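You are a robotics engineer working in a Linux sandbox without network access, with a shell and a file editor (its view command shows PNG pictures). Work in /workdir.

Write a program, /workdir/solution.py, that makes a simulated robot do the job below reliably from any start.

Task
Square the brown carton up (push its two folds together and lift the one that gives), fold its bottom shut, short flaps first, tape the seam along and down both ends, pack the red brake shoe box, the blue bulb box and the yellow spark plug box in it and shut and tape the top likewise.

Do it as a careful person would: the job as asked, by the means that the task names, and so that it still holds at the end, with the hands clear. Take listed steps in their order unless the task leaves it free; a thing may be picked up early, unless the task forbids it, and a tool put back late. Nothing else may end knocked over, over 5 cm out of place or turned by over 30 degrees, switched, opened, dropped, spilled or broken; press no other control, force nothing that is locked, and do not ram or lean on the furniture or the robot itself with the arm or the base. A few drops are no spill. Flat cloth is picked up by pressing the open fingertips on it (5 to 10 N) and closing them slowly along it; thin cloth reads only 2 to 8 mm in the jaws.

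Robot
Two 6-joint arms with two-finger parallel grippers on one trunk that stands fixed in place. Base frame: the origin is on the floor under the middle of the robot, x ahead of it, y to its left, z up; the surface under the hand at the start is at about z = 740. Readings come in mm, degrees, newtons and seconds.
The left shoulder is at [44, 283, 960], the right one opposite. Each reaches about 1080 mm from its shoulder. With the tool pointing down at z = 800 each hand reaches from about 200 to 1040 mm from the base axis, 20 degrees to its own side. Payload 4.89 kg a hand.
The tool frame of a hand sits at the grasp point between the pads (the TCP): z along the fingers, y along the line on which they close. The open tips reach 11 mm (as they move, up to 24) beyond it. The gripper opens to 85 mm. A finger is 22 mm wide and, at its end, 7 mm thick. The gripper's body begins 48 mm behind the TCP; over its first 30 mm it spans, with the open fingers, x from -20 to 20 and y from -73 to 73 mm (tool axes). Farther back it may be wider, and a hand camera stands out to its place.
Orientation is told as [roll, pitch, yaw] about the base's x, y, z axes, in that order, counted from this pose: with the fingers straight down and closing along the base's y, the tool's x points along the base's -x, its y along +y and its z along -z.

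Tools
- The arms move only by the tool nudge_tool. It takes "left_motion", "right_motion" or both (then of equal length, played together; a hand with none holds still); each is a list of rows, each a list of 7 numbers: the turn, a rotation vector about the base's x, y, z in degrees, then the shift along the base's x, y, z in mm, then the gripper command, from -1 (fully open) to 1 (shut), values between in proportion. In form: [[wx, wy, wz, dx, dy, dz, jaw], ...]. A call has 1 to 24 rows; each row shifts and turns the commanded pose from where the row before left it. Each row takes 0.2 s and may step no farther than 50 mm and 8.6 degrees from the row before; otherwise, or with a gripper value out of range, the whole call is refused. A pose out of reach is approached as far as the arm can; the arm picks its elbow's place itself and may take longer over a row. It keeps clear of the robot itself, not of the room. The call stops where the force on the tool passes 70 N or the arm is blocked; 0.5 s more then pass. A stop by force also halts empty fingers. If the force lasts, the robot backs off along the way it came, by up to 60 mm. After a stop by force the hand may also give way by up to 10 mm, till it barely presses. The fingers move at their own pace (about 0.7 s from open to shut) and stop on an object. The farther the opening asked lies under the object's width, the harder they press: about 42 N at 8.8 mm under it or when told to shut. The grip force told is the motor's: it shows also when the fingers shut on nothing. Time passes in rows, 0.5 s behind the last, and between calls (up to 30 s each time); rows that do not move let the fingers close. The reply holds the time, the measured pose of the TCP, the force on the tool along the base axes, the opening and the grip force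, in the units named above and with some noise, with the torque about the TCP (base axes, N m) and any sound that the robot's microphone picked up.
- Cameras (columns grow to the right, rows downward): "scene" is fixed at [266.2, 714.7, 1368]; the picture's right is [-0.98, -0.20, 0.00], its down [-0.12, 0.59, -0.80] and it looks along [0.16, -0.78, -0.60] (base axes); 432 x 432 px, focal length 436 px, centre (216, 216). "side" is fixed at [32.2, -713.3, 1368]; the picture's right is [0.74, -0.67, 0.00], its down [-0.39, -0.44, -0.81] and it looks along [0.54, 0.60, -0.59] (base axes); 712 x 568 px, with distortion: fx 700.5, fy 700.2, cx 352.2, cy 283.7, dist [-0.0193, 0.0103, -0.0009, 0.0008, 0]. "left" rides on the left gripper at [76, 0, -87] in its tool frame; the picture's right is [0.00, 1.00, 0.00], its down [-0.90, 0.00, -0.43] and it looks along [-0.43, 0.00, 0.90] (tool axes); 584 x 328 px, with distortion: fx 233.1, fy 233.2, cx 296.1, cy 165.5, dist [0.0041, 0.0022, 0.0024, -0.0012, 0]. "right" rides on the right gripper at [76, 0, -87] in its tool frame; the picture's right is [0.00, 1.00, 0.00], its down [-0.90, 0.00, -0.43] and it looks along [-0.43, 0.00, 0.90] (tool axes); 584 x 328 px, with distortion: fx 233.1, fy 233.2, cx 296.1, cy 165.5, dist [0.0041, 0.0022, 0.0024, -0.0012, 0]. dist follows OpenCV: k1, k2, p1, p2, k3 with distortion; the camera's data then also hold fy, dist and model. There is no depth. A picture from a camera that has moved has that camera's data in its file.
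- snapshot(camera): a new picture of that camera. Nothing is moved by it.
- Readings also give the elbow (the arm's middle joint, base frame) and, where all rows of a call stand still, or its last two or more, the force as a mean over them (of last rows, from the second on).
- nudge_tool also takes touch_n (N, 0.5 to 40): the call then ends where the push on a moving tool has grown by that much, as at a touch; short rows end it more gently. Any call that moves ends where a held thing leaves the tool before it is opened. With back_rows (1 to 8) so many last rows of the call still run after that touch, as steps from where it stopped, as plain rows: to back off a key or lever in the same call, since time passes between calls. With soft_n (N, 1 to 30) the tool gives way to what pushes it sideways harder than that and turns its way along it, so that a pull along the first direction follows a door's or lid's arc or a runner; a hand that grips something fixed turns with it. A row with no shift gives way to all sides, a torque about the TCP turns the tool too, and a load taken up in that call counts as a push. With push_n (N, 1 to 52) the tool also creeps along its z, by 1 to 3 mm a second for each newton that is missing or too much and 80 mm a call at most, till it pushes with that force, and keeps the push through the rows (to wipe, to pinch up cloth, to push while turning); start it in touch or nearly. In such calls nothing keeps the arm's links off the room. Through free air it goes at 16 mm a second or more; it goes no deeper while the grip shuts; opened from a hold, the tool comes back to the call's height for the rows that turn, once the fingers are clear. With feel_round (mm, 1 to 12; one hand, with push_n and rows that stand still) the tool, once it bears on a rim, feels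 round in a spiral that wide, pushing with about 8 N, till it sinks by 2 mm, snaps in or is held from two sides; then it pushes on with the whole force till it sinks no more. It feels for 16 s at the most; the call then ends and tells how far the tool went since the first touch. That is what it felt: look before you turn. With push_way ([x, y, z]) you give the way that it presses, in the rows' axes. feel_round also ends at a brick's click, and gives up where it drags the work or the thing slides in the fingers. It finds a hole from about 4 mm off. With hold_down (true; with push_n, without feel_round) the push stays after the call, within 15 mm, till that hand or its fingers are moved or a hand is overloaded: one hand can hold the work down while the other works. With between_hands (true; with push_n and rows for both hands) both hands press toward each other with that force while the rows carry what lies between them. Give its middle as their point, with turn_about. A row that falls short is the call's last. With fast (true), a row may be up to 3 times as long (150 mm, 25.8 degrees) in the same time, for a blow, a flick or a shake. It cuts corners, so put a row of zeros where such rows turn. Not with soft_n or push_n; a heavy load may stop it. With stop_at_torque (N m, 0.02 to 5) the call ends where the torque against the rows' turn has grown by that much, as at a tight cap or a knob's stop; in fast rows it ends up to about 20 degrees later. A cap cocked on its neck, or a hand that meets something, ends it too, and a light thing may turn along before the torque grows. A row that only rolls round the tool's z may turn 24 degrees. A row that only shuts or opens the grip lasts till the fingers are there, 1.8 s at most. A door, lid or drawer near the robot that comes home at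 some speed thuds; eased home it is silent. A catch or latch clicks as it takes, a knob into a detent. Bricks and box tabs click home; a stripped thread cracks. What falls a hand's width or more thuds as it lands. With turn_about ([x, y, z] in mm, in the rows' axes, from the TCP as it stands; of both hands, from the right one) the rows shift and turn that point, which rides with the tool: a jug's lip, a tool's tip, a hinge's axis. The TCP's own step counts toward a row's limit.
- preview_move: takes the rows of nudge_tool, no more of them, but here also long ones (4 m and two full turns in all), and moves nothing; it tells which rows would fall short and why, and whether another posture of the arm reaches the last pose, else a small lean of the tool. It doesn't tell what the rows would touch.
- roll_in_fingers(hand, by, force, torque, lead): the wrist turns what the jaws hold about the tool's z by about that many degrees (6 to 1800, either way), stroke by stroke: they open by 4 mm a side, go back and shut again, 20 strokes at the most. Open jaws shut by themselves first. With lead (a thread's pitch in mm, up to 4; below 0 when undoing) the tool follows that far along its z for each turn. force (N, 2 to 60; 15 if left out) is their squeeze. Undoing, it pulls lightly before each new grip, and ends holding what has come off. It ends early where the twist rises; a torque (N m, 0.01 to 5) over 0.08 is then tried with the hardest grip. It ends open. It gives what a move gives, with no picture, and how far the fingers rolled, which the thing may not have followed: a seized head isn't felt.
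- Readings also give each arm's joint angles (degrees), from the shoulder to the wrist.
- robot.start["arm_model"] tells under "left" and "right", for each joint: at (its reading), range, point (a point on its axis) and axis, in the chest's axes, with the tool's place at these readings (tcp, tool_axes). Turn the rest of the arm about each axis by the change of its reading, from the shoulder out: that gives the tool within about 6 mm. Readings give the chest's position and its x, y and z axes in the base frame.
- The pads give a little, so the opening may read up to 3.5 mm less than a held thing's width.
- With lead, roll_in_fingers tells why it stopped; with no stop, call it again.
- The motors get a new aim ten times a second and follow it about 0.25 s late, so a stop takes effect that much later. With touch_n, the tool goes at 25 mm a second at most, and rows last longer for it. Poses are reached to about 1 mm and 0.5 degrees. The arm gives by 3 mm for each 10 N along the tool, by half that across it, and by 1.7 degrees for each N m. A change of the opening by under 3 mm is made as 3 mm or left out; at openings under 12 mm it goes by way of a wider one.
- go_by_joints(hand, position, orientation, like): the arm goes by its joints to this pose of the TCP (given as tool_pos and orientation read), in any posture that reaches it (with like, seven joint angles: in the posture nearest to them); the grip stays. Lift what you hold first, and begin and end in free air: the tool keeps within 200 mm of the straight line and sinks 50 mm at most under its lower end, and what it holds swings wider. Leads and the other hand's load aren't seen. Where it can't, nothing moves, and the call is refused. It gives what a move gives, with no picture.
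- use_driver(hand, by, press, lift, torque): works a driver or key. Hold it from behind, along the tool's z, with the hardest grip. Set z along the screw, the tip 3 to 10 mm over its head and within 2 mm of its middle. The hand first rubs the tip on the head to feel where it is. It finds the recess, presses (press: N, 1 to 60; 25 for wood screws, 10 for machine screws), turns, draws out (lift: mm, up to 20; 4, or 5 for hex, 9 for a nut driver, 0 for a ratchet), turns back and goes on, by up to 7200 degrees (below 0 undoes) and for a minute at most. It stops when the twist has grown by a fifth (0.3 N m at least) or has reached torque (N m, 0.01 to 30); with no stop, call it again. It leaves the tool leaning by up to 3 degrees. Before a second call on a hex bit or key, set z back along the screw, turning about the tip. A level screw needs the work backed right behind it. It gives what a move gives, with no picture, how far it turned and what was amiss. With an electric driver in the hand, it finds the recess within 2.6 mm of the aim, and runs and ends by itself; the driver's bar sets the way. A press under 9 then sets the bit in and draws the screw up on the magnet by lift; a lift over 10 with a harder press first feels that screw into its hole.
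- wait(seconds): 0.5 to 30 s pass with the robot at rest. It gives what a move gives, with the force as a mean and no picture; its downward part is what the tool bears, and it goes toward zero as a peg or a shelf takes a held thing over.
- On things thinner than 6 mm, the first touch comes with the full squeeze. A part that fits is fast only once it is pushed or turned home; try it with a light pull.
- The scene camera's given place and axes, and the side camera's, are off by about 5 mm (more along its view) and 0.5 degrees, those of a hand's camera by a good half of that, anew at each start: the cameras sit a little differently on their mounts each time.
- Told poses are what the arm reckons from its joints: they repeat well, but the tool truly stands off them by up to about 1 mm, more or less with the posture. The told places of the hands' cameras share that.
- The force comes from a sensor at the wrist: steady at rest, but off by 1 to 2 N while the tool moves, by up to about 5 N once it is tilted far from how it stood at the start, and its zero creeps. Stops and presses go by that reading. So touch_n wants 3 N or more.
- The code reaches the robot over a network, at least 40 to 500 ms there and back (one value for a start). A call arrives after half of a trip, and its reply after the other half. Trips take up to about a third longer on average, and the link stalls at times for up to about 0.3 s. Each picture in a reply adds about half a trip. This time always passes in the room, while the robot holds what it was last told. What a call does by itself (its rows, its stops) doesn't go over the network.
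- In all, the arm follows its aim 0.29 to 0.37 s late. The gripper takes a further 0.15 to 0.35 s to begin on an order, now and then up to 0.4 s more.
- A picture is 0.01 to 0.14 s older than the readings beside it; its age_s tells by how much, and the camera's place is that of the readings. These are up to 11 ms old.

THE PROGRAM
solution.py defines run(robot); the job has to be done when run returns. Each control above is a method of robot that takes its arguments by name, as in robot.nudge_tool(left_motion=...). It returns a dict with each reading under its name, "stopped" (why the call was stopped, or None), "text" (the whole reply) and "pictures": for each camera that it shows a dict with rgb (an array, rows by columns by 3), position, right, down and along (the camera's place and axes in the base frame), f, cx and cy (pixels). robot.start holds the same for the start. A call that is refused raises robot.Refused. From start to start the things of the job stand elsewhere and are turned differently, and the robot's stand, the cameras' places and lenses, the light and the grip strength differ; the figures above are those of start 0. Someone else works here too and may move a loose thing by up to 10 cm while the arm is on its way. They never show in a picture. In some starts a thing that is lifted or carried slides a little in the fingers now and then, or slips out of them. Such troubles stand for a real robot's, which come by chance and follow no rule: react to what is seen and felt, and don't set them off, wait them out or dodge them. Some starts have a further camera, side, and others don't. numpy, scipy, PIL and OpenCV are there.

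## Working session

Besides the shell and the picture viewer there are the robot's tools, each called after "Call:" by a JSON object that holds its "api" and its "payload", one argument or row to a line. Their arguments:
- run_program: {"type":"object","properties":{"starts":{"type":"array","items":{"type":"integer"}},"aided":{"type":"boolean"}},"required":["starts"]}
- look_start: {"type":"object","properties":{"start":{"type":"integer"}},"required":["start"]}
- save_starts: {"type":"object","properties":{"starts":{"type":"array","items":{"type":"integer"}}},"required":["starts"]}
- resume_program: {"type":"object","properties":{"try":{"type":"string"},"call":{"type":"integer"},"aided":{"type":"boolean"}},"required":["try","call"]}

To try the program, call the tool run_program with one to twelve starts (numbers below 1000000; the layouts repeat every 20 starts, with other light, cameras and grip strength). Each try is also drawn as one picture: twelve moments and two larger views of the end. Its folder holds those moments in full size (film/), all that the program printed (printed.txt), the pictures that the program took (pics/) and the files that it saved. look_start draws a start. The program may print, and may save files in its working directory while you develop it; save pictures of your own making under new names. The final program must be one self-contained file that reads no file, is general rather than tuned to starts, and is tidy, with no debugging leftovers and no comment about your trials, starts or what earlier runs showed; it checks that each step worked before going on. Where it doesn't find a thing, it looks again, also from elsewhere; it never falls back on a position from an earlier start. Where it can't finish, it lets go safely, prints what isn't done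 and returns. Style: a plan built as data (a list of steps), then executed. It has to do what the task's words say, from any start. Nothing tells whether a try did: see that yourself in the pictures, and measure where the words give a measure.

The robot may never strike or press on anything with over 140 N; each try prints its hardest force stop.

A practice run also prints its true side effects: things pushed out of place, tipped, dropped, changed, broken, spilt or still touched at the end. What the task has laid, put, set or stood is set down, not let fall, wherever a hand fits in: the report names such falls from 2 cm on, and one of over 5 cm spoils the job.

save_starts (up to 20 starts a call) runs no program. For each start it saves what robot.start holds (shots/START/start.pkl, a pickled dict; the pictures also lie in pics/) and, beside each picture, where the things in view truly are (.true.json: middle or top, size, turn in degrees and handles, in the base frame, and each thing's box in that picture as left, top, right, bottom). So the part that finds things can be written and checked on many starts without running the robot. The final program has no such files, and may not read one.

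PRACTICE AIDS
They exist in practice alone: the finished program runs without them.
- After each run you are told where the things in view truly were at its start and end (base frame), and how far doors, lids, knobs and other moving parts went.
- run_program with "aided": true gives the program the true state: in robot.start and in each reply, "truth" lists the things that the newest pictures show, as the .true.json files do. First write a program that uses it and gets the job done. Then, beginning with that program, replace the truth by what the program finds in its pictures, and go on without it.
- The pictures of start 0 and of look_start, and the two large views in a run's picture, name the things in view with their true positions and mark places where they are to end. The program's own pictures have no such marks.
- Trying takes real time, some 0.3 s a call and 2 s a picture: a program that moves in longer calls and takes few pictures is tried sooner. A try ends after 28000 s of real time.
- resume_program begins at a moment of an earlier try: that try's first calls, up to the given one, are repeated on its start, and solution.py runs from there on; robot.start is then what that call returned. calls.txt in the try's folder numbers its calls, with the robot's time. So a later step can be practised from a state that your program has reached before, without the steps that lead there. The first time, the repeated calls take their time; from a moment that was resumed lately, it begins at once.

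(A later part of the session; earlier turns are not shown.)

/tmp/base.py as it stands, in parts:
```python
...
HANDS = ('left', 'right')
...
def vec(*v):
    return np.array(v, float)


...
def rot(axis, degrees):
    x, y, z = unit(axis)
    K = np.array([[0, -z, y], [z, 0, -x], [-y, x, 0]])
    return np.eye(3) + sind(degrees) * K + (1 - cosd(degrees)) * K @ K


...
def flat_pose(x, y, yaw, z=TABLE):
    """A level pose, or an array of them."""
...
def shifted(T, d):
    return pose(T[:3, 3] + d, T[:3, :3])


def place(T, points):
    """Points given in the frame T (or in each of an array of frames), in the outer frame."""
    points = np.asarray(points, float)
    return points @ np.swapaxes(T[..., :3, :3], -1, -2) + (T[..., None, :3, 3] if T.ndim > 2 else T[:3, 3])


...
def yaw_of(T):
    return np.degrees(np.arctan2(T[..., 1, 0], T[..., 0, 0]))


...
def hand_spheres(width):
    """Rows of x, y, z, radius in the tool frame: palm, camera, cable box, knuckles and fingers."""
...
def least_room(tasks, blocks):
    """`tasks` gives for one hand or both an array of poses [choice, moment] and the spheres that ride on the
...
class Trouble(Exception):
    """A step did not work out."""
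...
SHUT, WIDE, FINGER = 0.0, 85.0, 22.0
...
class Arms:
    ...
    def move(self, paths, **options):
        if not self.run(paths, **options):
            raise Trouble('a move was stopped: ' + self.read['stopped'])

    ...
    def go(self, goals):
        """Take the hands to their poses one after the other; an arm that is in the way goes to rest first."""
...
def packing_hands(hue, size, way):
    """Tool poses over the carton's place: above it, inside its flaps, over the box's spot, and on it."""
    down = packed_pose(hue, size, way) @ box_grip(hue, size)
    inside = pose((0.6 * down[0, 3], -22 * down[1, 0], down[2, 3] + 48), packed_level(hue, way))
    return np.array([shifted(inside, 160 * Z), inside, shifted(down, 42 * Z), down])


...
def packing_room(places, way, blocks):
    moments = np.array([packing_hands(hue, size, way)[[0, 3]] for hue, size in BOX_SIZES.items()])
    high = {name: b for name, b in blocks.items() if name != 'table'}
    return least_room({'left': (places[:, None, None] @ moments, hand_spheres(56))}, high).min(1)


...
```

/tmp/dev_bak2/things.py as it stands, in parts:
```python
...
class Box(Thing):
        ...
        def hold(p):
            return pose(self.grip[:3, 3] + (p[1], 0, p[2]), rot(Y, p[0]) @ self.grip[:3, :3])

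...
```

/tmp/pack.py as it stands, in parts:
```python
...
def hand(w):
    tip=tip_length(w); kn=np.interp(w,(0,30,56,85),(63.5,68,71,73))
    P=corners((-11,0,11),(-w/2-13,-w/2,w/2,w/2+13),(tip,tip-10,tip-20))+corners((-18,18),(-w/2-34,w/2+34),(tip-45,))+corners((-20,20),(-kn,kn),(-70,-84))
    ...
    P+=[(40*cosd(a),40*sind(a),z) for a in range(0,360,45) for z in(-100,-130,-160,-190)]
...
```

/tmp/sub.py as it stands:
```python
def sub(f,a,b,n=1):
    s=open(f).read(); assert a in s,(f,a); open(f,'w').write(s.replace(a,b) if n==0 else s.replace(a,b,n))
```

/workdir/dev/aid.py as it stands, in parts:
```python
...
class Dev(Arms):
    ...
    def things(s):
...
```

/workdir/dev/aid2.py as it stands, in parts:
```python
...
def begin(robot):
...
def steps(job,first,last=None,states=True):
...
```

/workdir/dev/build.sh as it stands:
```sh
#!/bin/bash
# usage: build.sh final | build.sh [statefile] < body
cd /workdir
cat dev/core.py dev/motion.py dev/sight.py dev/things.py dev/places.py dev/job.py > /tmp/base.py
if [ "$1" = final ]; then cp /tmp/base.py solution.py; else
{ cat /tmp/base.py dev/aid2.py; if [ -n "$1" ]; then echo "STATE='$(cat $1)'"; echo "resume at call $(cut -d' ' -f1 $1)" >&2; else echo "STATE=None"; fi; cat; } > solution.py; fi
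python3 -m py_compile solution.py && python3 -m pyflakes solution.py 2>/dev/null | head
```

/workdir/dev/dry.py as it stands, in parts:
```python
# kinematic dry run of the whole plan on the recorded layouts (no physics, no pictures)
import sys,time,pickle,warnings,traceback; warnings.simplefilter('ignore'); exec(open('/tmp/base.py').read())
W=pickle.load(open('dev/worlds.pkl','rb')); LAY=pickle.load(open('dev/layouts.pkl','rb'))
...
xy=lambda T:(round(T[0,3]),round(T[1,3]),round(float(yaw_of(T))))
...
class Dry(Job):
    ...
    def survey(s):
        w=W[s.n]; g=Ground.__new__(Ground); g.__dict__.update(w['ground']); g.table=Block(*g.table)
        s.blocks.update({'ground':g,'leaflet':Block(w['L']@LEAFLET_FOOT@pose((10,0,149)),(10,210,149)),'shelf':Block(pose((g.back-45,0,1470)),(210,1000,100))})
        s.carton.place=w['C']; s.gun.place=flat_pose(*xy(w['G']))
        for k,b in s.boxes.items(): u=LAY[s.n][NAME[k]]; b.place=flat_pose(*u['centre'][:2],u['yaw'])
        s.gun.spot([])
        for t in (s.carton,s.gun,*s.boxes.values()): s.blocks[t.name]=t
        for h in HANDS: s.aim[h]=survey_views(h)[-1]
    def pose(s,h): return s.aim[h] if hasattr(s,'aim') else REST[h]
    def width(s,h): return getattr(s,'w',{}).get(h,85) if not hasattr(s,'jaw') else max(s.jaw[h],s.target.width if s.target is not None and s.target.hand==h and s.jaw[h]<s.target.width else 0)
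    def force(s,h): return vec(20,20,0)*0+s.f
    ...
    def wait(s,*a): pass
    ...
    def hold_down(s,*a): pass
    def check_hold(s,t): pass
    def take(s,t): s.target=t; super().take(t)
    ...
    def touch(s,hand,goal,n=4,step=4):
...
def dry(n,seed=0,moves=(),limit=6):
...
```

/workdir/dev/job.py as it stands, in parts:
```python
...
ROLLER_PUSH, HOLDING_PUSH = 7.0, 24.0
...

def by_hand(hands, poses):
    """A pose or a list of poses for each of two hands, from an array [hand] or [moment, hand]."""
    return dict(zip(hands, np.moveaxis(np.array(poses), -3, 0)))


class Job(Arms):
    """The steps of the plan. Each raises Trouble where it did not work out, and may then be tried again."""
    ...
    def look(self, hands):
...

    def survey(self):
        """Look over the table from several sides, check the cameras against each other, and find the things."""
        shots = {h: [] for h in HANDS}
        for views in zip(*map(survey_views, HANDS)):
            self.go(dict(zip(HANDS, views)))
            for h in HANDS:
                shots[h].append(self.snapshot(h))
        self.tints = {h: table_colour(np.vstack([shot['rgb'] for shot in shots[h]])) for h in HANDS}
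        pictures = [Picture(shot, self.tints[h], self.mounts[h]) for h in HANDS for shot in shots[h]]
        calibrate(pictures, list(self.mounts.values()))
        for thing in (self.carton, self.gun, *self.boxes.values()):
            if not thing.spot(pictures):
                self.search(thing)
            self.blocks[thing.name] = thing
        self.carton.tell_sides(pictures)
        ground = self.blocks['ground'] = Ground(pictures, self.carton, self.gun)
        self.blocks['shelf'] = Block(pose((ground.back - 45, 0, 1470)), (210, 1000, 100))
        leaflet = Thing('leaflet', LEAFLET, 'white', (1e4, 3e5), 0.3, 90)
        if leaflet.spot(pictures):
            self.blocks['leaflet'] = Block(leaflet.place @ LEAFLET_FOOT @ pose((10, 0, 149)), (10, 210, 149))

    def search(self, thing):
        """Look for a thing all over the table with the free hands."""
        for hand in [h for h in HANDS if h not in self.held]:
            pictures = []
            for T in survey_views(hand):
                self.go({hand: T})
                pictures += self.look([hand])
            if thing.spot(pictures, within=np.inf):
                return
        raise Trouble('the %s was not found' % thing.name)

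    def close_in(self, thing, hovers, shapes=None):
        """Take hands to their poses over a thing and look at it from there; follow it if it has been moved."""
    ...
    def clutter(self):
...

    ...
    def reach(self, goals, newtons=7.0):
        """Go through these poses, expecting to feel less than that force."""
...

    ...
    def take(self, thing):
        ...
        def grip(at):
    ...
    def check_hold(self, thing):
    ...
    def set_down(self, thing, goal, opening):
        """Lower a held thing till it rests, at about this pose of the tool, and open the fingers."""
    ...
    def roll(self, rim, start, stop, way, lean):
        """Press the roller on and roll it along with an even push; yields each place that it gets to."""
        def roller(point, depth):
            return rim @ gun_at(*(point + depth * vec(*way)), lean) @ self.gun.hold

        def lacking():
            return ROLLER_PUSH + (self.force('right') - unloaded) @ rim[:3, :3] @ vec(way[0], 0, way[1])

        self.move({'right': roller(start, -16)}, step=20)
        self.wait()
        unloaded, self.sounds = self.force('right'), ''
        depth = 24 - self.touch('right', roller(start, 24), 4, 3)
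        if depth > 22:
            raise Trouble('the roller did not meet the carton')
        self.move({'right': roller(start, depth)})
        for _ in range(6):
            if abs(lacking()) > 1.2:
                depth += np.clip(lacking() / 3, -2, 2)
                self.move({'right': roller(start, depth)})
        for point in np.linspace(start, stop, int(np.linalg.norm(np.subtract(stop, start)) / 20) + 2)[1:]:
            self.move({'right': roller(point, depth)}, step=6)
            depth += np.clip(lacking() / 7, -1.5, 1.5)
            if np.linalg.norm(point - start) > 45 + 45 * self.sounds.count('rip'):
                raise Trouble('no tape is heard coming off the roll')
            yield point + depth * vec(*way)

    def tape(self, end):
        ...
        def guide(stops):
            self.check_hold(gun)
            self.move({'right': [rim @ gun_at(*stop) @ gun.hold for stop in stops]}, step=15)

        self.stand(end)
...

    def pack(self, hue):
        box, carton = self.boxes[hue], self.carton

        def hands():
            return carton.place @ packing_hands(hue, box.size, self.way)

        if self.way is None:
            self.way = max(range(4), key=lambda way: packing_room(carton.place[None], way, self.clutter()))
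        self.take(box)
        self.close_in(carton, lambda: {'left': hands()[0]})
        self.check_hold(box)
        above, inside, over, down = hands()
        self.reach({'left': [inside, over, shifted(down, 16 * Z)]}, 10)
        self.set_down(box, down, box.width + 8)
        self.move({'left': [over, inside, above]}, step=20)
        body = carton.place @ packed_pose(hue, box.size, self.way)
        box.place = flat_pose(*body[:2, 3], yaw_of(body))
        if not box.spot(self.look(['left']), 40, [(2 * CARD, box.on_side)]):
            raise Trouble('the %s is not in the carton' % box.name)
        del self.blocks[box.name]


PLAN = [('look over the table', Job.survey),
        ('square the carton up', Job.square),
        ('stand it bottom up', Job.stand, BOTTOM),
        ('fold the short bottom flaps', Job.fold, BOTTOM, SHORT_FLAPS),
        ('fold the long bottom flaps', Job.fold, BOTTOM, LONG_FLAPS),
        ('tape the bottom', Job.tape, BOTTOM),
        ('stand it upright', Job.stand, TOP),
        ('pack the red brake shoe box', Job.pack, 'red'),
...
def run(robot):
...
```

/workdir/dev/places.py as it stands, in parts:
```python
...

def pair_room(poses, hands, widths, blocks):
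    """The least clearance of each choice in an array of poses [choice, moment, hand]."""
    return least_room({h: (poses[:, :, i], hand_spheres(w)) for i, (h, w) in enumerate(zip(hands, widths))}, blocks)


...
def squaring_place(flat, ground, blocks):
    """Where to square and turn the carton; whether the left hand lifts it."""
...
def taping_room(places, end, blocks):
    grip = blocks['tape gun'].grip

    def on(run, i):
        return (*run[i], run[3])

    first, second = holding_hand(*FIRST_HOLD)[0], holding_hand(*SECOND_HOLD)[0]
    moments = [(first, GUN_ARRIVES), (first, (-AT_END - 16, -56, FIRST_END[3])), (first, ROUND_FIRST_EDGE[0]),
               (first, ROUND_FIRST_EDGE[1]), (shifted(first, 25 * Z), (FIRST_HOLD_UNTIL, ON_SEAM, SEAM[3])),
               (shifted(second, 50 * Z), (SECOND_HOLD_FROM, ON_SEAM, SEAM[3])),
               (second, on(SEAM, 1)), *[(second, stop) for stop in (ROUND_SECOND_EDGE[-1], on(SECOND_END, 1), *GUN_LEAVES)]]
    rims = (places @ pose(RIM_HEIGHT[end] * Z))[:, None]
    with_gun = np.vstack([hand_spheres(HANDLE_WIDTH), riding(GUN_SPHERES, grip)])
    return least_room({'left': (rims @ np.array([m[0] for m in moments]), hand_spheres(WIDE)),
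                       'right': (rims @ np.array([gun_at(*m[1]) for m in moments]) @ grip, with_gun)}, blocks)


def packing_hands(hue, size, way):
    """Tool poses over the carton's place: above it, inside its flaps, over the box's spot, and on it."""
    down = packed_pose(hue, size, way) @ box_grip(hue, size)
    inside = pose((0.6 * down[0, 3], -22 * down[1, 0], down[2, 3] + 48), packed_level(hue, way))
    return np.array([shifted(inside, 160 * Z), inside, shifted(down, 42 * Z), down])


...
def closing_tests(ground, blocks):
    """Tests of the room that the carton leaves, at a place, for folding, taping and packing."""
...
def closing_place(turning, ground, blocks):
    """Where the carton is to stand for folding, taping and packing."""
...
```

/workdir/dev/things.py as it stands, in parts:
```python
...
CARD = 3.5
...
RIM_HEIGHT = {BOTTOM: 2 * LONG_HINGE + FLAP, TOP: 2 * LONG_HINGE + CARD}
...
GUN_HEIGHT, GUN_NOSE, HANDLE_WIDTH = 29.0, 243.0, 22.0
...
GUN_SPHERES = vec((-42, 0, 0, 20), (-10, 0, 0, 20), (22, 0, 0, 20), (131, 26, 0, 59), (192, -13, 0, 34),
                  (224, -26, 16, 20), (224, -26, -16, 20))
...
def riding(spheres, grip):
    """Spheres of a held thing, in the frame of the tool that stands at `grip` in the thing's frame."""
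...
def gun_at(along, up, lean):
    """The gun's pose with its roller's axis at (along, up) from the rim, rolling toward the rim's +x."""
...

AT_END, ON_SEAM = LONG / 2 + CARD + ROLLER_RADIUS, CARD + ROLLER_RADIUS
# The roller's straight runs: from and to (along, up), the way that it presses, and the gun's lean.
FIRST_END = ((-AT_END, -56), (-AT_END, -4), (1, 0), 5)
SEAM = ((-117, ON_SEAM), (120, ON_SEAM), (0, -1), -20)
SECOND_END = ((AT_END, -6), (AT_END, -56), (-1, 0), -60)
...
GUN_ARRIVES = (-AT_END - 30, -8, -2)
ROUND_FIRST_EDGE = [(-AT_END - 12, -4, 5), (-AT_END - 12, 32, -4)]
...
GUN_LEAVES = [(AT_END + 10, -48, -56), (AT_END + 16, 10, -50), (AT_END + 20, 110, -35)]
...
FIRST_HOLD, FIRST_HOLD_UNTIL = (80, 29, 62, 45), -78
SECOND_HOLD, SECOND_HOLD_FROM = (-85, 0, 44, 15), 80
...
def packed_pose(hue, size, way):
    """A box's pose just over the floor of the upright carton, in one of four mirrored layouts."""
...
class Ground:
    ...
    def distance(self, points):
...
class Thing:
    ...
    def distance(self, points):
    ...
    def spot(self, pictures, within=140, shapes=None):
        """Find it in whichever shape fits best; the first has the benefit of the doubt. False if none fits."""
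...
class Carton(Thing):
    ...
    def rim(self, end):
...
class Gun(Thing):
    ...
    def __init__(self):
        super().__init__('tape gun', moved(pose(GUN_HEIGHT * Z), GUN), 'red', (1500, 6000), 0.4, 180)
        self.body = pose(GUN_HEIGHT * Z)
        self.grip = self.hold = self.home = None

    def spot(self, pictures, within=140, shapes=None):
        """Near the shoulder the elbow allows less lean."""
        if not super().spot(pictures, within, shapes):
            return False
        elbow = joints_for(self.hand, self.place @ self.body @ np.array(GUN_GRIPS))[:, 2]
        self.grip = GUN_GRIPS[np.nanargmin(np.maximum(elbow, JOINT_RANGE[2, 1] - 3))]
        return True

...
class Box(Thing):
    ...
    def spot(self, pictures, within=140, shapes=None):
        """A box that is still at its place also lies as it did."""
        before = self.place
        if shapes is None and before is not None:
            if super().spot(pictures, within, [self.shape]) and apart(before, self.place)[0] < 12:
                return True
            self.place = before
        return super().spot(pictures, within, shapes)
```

```bash
cd /workdir; tail -3 runs/051_start36/log.txt | cut -c1-150
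cat > /tmp/e3.py <<'E'
exec(open('/tmp/sub.py').read())
sub('dev/things.py','''AT_END, ON_SEAM =''','''def wrung(hold, angle):
    """The tool's pose in the gun's frame with the fingers turned against the handle, about the roller's axis."""
    return pose(hold[:3, 3], rot(Z, angle) @ hold[:3, :3])


AT_END, ON_SEAM =''')
sub('dev/things.py','self.grip = self.hold = self.home = None','self.grip = self.hold = self.home = self.wring = None')
sub('dev/places.py','''    grip = blocks['tape gun'].grip

    def on(run, i):
        return (*run[i], run[3])

''','''    gun = blocks['tape gun']

    def free(stop):
        return gun_at(*stop) @ gun.grip

    def on(run, i):
        return gun_at(*run[i], run[3]) @ wrung(gun.grip, -run[2][0] * gun.wring)

''')
s=open('dev/places.py').read()
i=s.index('    moments = [(first, GUN_ARRIVES)'); j=s.index('\n\ndef packing_hands')
s=s[:i]+'''    stops = [GUN_ARRIVES, (-AT_END - 16, -56, FIRST_END[3]), *ROUND_FIRST_EDGE]
    moments = [(first, T) for T in (*map(free, stops), on(FIRST_END, 1))]
    moments += [(shifted(first, 25 * Z), free((FIRST_HOLD_UNTIL, ON_SEAM, SEAM[3]))),
                (shifted(second, 50 * Z), free((SECOND_HOLD_FROM, ON_SEAM, SEAM[3])))]
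    moments += [(second, T) for T in (on(SEAM, 1), on(SECOND_END, 0), on(SECOND_END, 1), *map(free, GUN_LEAVES))]
    poses = by_hand(HANDS, (places @ pose(RIM_HEIGHT[end] * Z))[:, None, None] @ np.array(moments))
    with_gun = np.vstack([hand_spheres(HANDLE_WIDTH), riding(GUN_SPHERES, gun.grip)])
    return least_room({'left': (poses['left'], hand_spheres(WIDE)), 'right': (poses['right'], with_gun)}, blocks)
'''+s[j:]
s=s.replace('''def pair_room(''','''def by_hand(hands, poses):
    """The poses of each of two hands, from an array of poses whose last index is the hand."""
    return dict(zip(hands, np.moveaxis(np.array(poses), -3, 0)))


def pair_room(''')
open('dev/places.py','w').write(s)
sub('dev/job.py','''def by_hand(hands, poses):
    """A pose or a list of poses for each of two hands, from an array [hand] or [moment, hand]."""
    return dict(zip(hands, np.moveaxis(np.array(poses), -3, 0)))


''','')
sub('dev/job.py','''        shots = {h: [] for h in HANDS}
''','''        self.try_grip()
        shots = {h: [] for h in HANDS}
''')
sub('dev/job.py','''    def search(self, thing):''','''    def try_grip(self):
        """Pressed sideways the gun levers the fingers open, so a weak grip has to be wrung against its handle."""
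        self.grip('right', SHUT)
        self.gun.wring = np.interp(self.read['right_finger_force'], (18, 27), (20, 0))
        self.jaw['right'] = WIDE

    def search(self, thing):''')
s=open('dev/job.py').read()
i=s.index('        def roller(point, depth):'); j=s.index('            if np.linalg.norm(point - start) > 45')
s=s[:i]+'''        def roller(point, depth, wring=0.0):
            return rim @ gun_at(*(point + depth * vec(*way)), lean) @ wrung(self.gun.hold, -way[0] * wring)

        def lacking():
            return ROLLER_PUSH + (self.force('right') - unloaded) @ rim[:3, :3] @ vec(way[0], 0, way[1])

        self.move({'right': roller(start, -16)}, step=20)
        self.wait()
        unloaded, opening, self.sounds = self.force('right'), self.width('right'), ''
        depth = 24 - self.touch('right', roller(start, 24), 3.5, 3)
        if depth > 22:
            raise Trouble('the roller did not meet the carton')
        self.move({'right': roller(start, depth)})
        give = 1.0 if way[0] else 0.33
        for _ in range(6):
            if abs(lacking()) > 1.2 and self.width('right') < opening + 0.5:
                depth += give * np.clip(lacking(), -4, 4)
                self.move({'right': roller(start, depth)})
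        self.move({'right': roller(start, depth, self.gun.wring)}, turn=3)
        for point in np.linspace(start, stop, int(np.linalg.norm(np.subtract(stop, start)) / 20) + 2)[1:]:
            self.move({'right': roller(point, depth, self.gun.wring)}, step=6)
            depth += np.clip(lacking() / 7, -1.5, 1.5)
'''+s[j:]
open('dev/job.py','w').write(s)
sub('dev/job.py','''            self.check_hold(gun)
            self.move({'right': [rim @ gun_at(*stop) @ gun.hold for stop in stops]}, step=15)
''','''            self.move({'right': [rim @ gun_at(*stop) @ gun.hold for stop in stops]}, step=15, turn=5)
            self.check_hold(gun)
''')
sub('dev/dry.py','        s.gun.spot([])\n','        s.gun.spot([]); s.gun.wring=float(os.environ.get("WRING",0))\n')
sub('dev/dry.py','import sys,','import os,sys,')
E
python3 /tmp/e3.py; dev/build.sh final; cat > /tmp/l2.py <<'E'
import sys; A=list(map(int,sys.argv[1:])); exec(open('dev/dry.py').read().split("if __name__")[0])
for n in A:
    j=Dry(n); j.survey(); g=j.blocks['ground']; goal,m=squaring_place(j.carton.place,g,j.clutter()); T=goal@pose((8,0,0),rot(Z,180*m)); o=[]
    for w in (0,17):
        j.gun.wring=w; c=closing_place(T,g,j.clutter()); o.append((xy(c),[round(t(c[None])[0]) for t in closing_tests(g,j.clutter())]))
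    print(n,o,flush=True)
E
export OMP_NUM_THREADS=1; (python3 /tmp/l2.py 2 16 4 9 1 > /tmp/dry1.txt 2>&1 &) ; python3 /tmp/l2.py 17 11 7 3 14 0; sleep 20; cat /tmp/dry1.txt
```

```text
[137 305s] end [365.0, -148.0, 876.0] -123.0 90  bw92 lw88 rw88 bbf90 lbf90 rbf90 fbf90 btf0 rtf0 ftf1
[138 307s] off F [0.5, -0.2, -0.3] w 21.8 19.8 rip
[139 307s] gun in hand [0.9, 0.9, 2.8] N 19.8 true [1.5, -9.4, 4.8] w 21.8
17 [((411, -192, -125), [45, 27, 27, 33, 75]), ((411, -192, -125), [45, 27, 27, 33, 75])]
11 [((407, -238, -125), [45, 27, 20, 33, 78]), ((407, -238, -125), [45, 27, 20, 33, 78])]
7 [((440, -79, -126), [45, 27, 27, 33, 66]), ((412, -86, -122), [45, 27, 27, 33, 66])]
3 [((456, -226, -126), [45, 21, 27, 33, 88]), ((456, -226, -126), [45, 21, 27, 33, 88])]
14 [((478, -221, -126), [45, 27, 27, 33, 88]), ((458, -223, -126), [45, 27, 27, 33, 89])]
0 [((431, -212, -126), [45, 27, 27, 33, 88]), ((430, -194, -125), [45, 27, 27, 33, 82])]
2 [((575, -108, -157), [20, 13, 13, 14, 69]), ((583, -87, -164), [9, 9, 8, 2, 63])]
16 [((441, -191, -126), [45, 27, 27, 33, 85]), ((441, -191, -126), [45, 27, 27, 33, 85])]
4 [((455, -271, -126), [45, 27, 27, 27, 59]), ((452, -268, -126), [45, 27, 27, 28, 63])]
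9 [((452, -286, -126), [45, 24, 27, 24, 51]), ((452, -286, -126), [45, 24, 27, 24, 51])]
1 [((452, -160, -126), [45, 20, 22, 33, 78]), ((452, -160, -126), [45, 20, 22, 33, 78])]
```

```bash
cd /workdir; cat > /tmp/e4.py <<'E'
exec(open('/tmp/sub.py').read())
sub('dev/things.py','''        """A box that is still at its place also lies as it did."""''','''        """A box that is still at its place also lies as it did. Of any other, one picture does not tell the height."""''')
sub('dev/things.py','''            self.place = before
        return super().spot(pictures, within, shapes)''','''            self.place = before
            if len(pictures) == 1:
                return False
        return super().spot(pictures, within, shapes)''')
s=open('dev/job.py').read()
i=s.index('    def pack(self, hue):'); j=s.index('\n\nPLAN = ')
s=s[:i]+'''    def pack(self, hue):
        box, carton = self.boxes[hue], self.carton

        def hands():
            return carton.place @ packing_hands(hue, box.size, self.way)

        def inside():
            return carton.distance(box.place[:3, 3] + 30 * Z) < -15

        def seen_inside():
            self.go({'left': hands()[0]})
            return box.spot(self.look(['left']), 100, [(2 * CARD, side) for side in (False, True)]) and inside()

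        if self.way is None:
            self.way = max(range(4), key=lambda way: packing_room(carton.place[None], way, self.clutter()))
        if not (inside() and seen_inside()):
            self.take(box)
            self.close_in(carton, lambda: {'left': hands()[0]})
            self.check_hold(box)
            above, between_flaps, over, down = hands()
            self.reach({'left': [between_flaps, over, shifted(down, 16 * Z)]}, 10)
            self.set_down(box, down, box.width + 8)
            self.move({'left': [over, between_flaps, above]}, step=20)
            body = carton.place @ packed_pose(hue, box.size, self.way)
            box.place = flat_pose(*body[:2, 3], yaw_of(body))
            if not seen_inside():
                raise Trouble('the %s is not in the carton' % box.name)
        del self.blocks[box.name]
'''+s[j:]
open('dev/job.py','w').write(s)
sub('dev/things.py','''        if not super().spot(pictures, within, shapes):
            return False
        elbow''','''        if not super().spot(pictures, within, shapes):
            return False
        elbow''')
E
python3 /tmp/e4.py; dev/build.sh final;  export OMP_NUM_THREADS=1; sed -i 's/    def check_hold(s,t): pass/    def check_hold(s,t): pass\n    def try_grip(s): pass/' dev/dry.py; (WRING=17 python3 dev/dry.py 2 > /tmp/dry1.txt 2>&1 &) ; WRING=17 python3 dev/dry.py 17 11 | cut -c1-200; sleep 30; cut -c1-250 /tmp/dry1.txt; dev/build.sh <<'E'
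def run(robot): steps(begin(robot),0)
E
```

```text
17 (498, -216, -83) (411, -192, -125) c4 r1781 33s 1:{l.ground:-2} [(2,-90,45,35),(6,90,-45,40),(6,90,-60,24),(6,0,-30,27)]
11 (494, -258, -90) (407, -238, -125) c5 r1806 31s 1:{l.ground:-3,r.ground:4,r.tapegun:1} [(2,-90,15,39),(2,0,-45,38),(6,90,-45,9),(6,90,-75,14),(6,0,-30,18)]
2 (611, -278, -67) (583, -87, -164) c6 r1984 85s 3:{l.reach*:4} 12:{r.upperarm:5} [(2,-90,45,19),(2,0,30,28),(6,0,30,50),(6,-90,45,25),(6,-90,45,19),(6,0,15,23)]
```

```bash
cd /workdir && ls dev runs | head -100 && wc -l dev/*.py solution.py && cat dev/build.sh && tail -5 solution.py
```

```text
dev:
aid.py
aid2.py
bak1
build.sh
core.py
crop.py
dry.py
e_over.py
e_tape.py
geo.py
job.py
layouts.pkl
ld.py
lib.py
lib0.py
mk.sh
mont.py
motion.py
paths.py
places.py
seen.pkl
sight.py
stats.py
t_box.py
t_cal.py
t_carton.py
t_hold.py
t_map.py
t_place.py
t_see.py
t_sur.py
t_things.py
tab.py
things.py
truth.pkl
worlds.pkl
x1.py
x2.py
x3.py

runs:
002_start0
003_start0
004_start0
005_start0
005_start12
006_start0
007_start0
008_start15
009_start15
010_start15
011_start2
012_start2
013_start2
014_start2
015_start14
016_start14
017_start14
018_start14
019_start14
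020_start14
021_start14
022_start14
023_start14
024_start14
025_start14
026_start14
027_start14
028_start14
029_start14
030_start14
031_start14
032_start14
033_start14
034_start0
034_start1
034_start2
034_start3
034_start4
034_start5
034_start6
034_start7
034_start8
034_start9
035_start10
035_start11
035_start12
035_start13
035_start14
035_start15
035_start16
035_start17
035_start18
035_start19
036_start2
037_start2
038_start1
038_start15
038_start2
    41 dev/aid.py
   136 dev/aid2.py
   231 dev/core.py
    11 dev/crop.py
    82 dev/dry.py
    31 dev/e_over.py
    15 dev/e_tape.py
    39 dev/geo.py
   493 dev/job.py
    22 dev/ld.py
   117 dev/lib.py
    34 dev/lib0.py
    13 dev/mont.py
   190 dev/motion.py
    65 dev/paths.py
   174 dev/places.py
   210 dev/sight.py
    33 dev/stats.py
    11 dev/t_box.py
    13 dev/t_cal.py
    33 dev/t_carton.py
    32 dev/t_hold.py
    10 dev/t_map.py
    15 dev/t_place.py
    32 dev/t_see.py
    12 dev/t_sur.py
    23 dev/t_things.py
    12 dev/tab.py
   417 dev/things.py
    31 dev/x1.py
    16 dev/x2.py
    17 dev/x3.py
  1853 solution.py
  4464 total
#!/bin/bash
# usage: build.sh final | build.sh [statefile] < body
cd /workdir
cat dev/core.py dev/motion.py dev/sight.py dev/things.py dev/places.py dev/job.py > /tmp/base.py
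if [ "$1" = final ]; then cp /tmp/base.py solution.py; else
{ cat /tmp/base.py dev/aid2.py; if [ -n "$1" ]; then echo "STATE='$(cat $1)'"; echo "resume at call $(cut -d' ' -f1 $1)" >&2; else echo "STATE=None"; fi; cat; } > solution.py; fi
python3 -m py_compile solution.py && python3 -m pyflakes solution.py 2>/dev/null | head
        else: job.say('all done',brief=True)
    except Exception: job.say(traceback.format_exc()); BRIEF.append(traceback.format_exc()[-500:])
    real('\n'.join(BRIEF[:7]+BRIEF[7:][-1:]))
STATE=None
def run(robot): steps(begin(robot),0)
```

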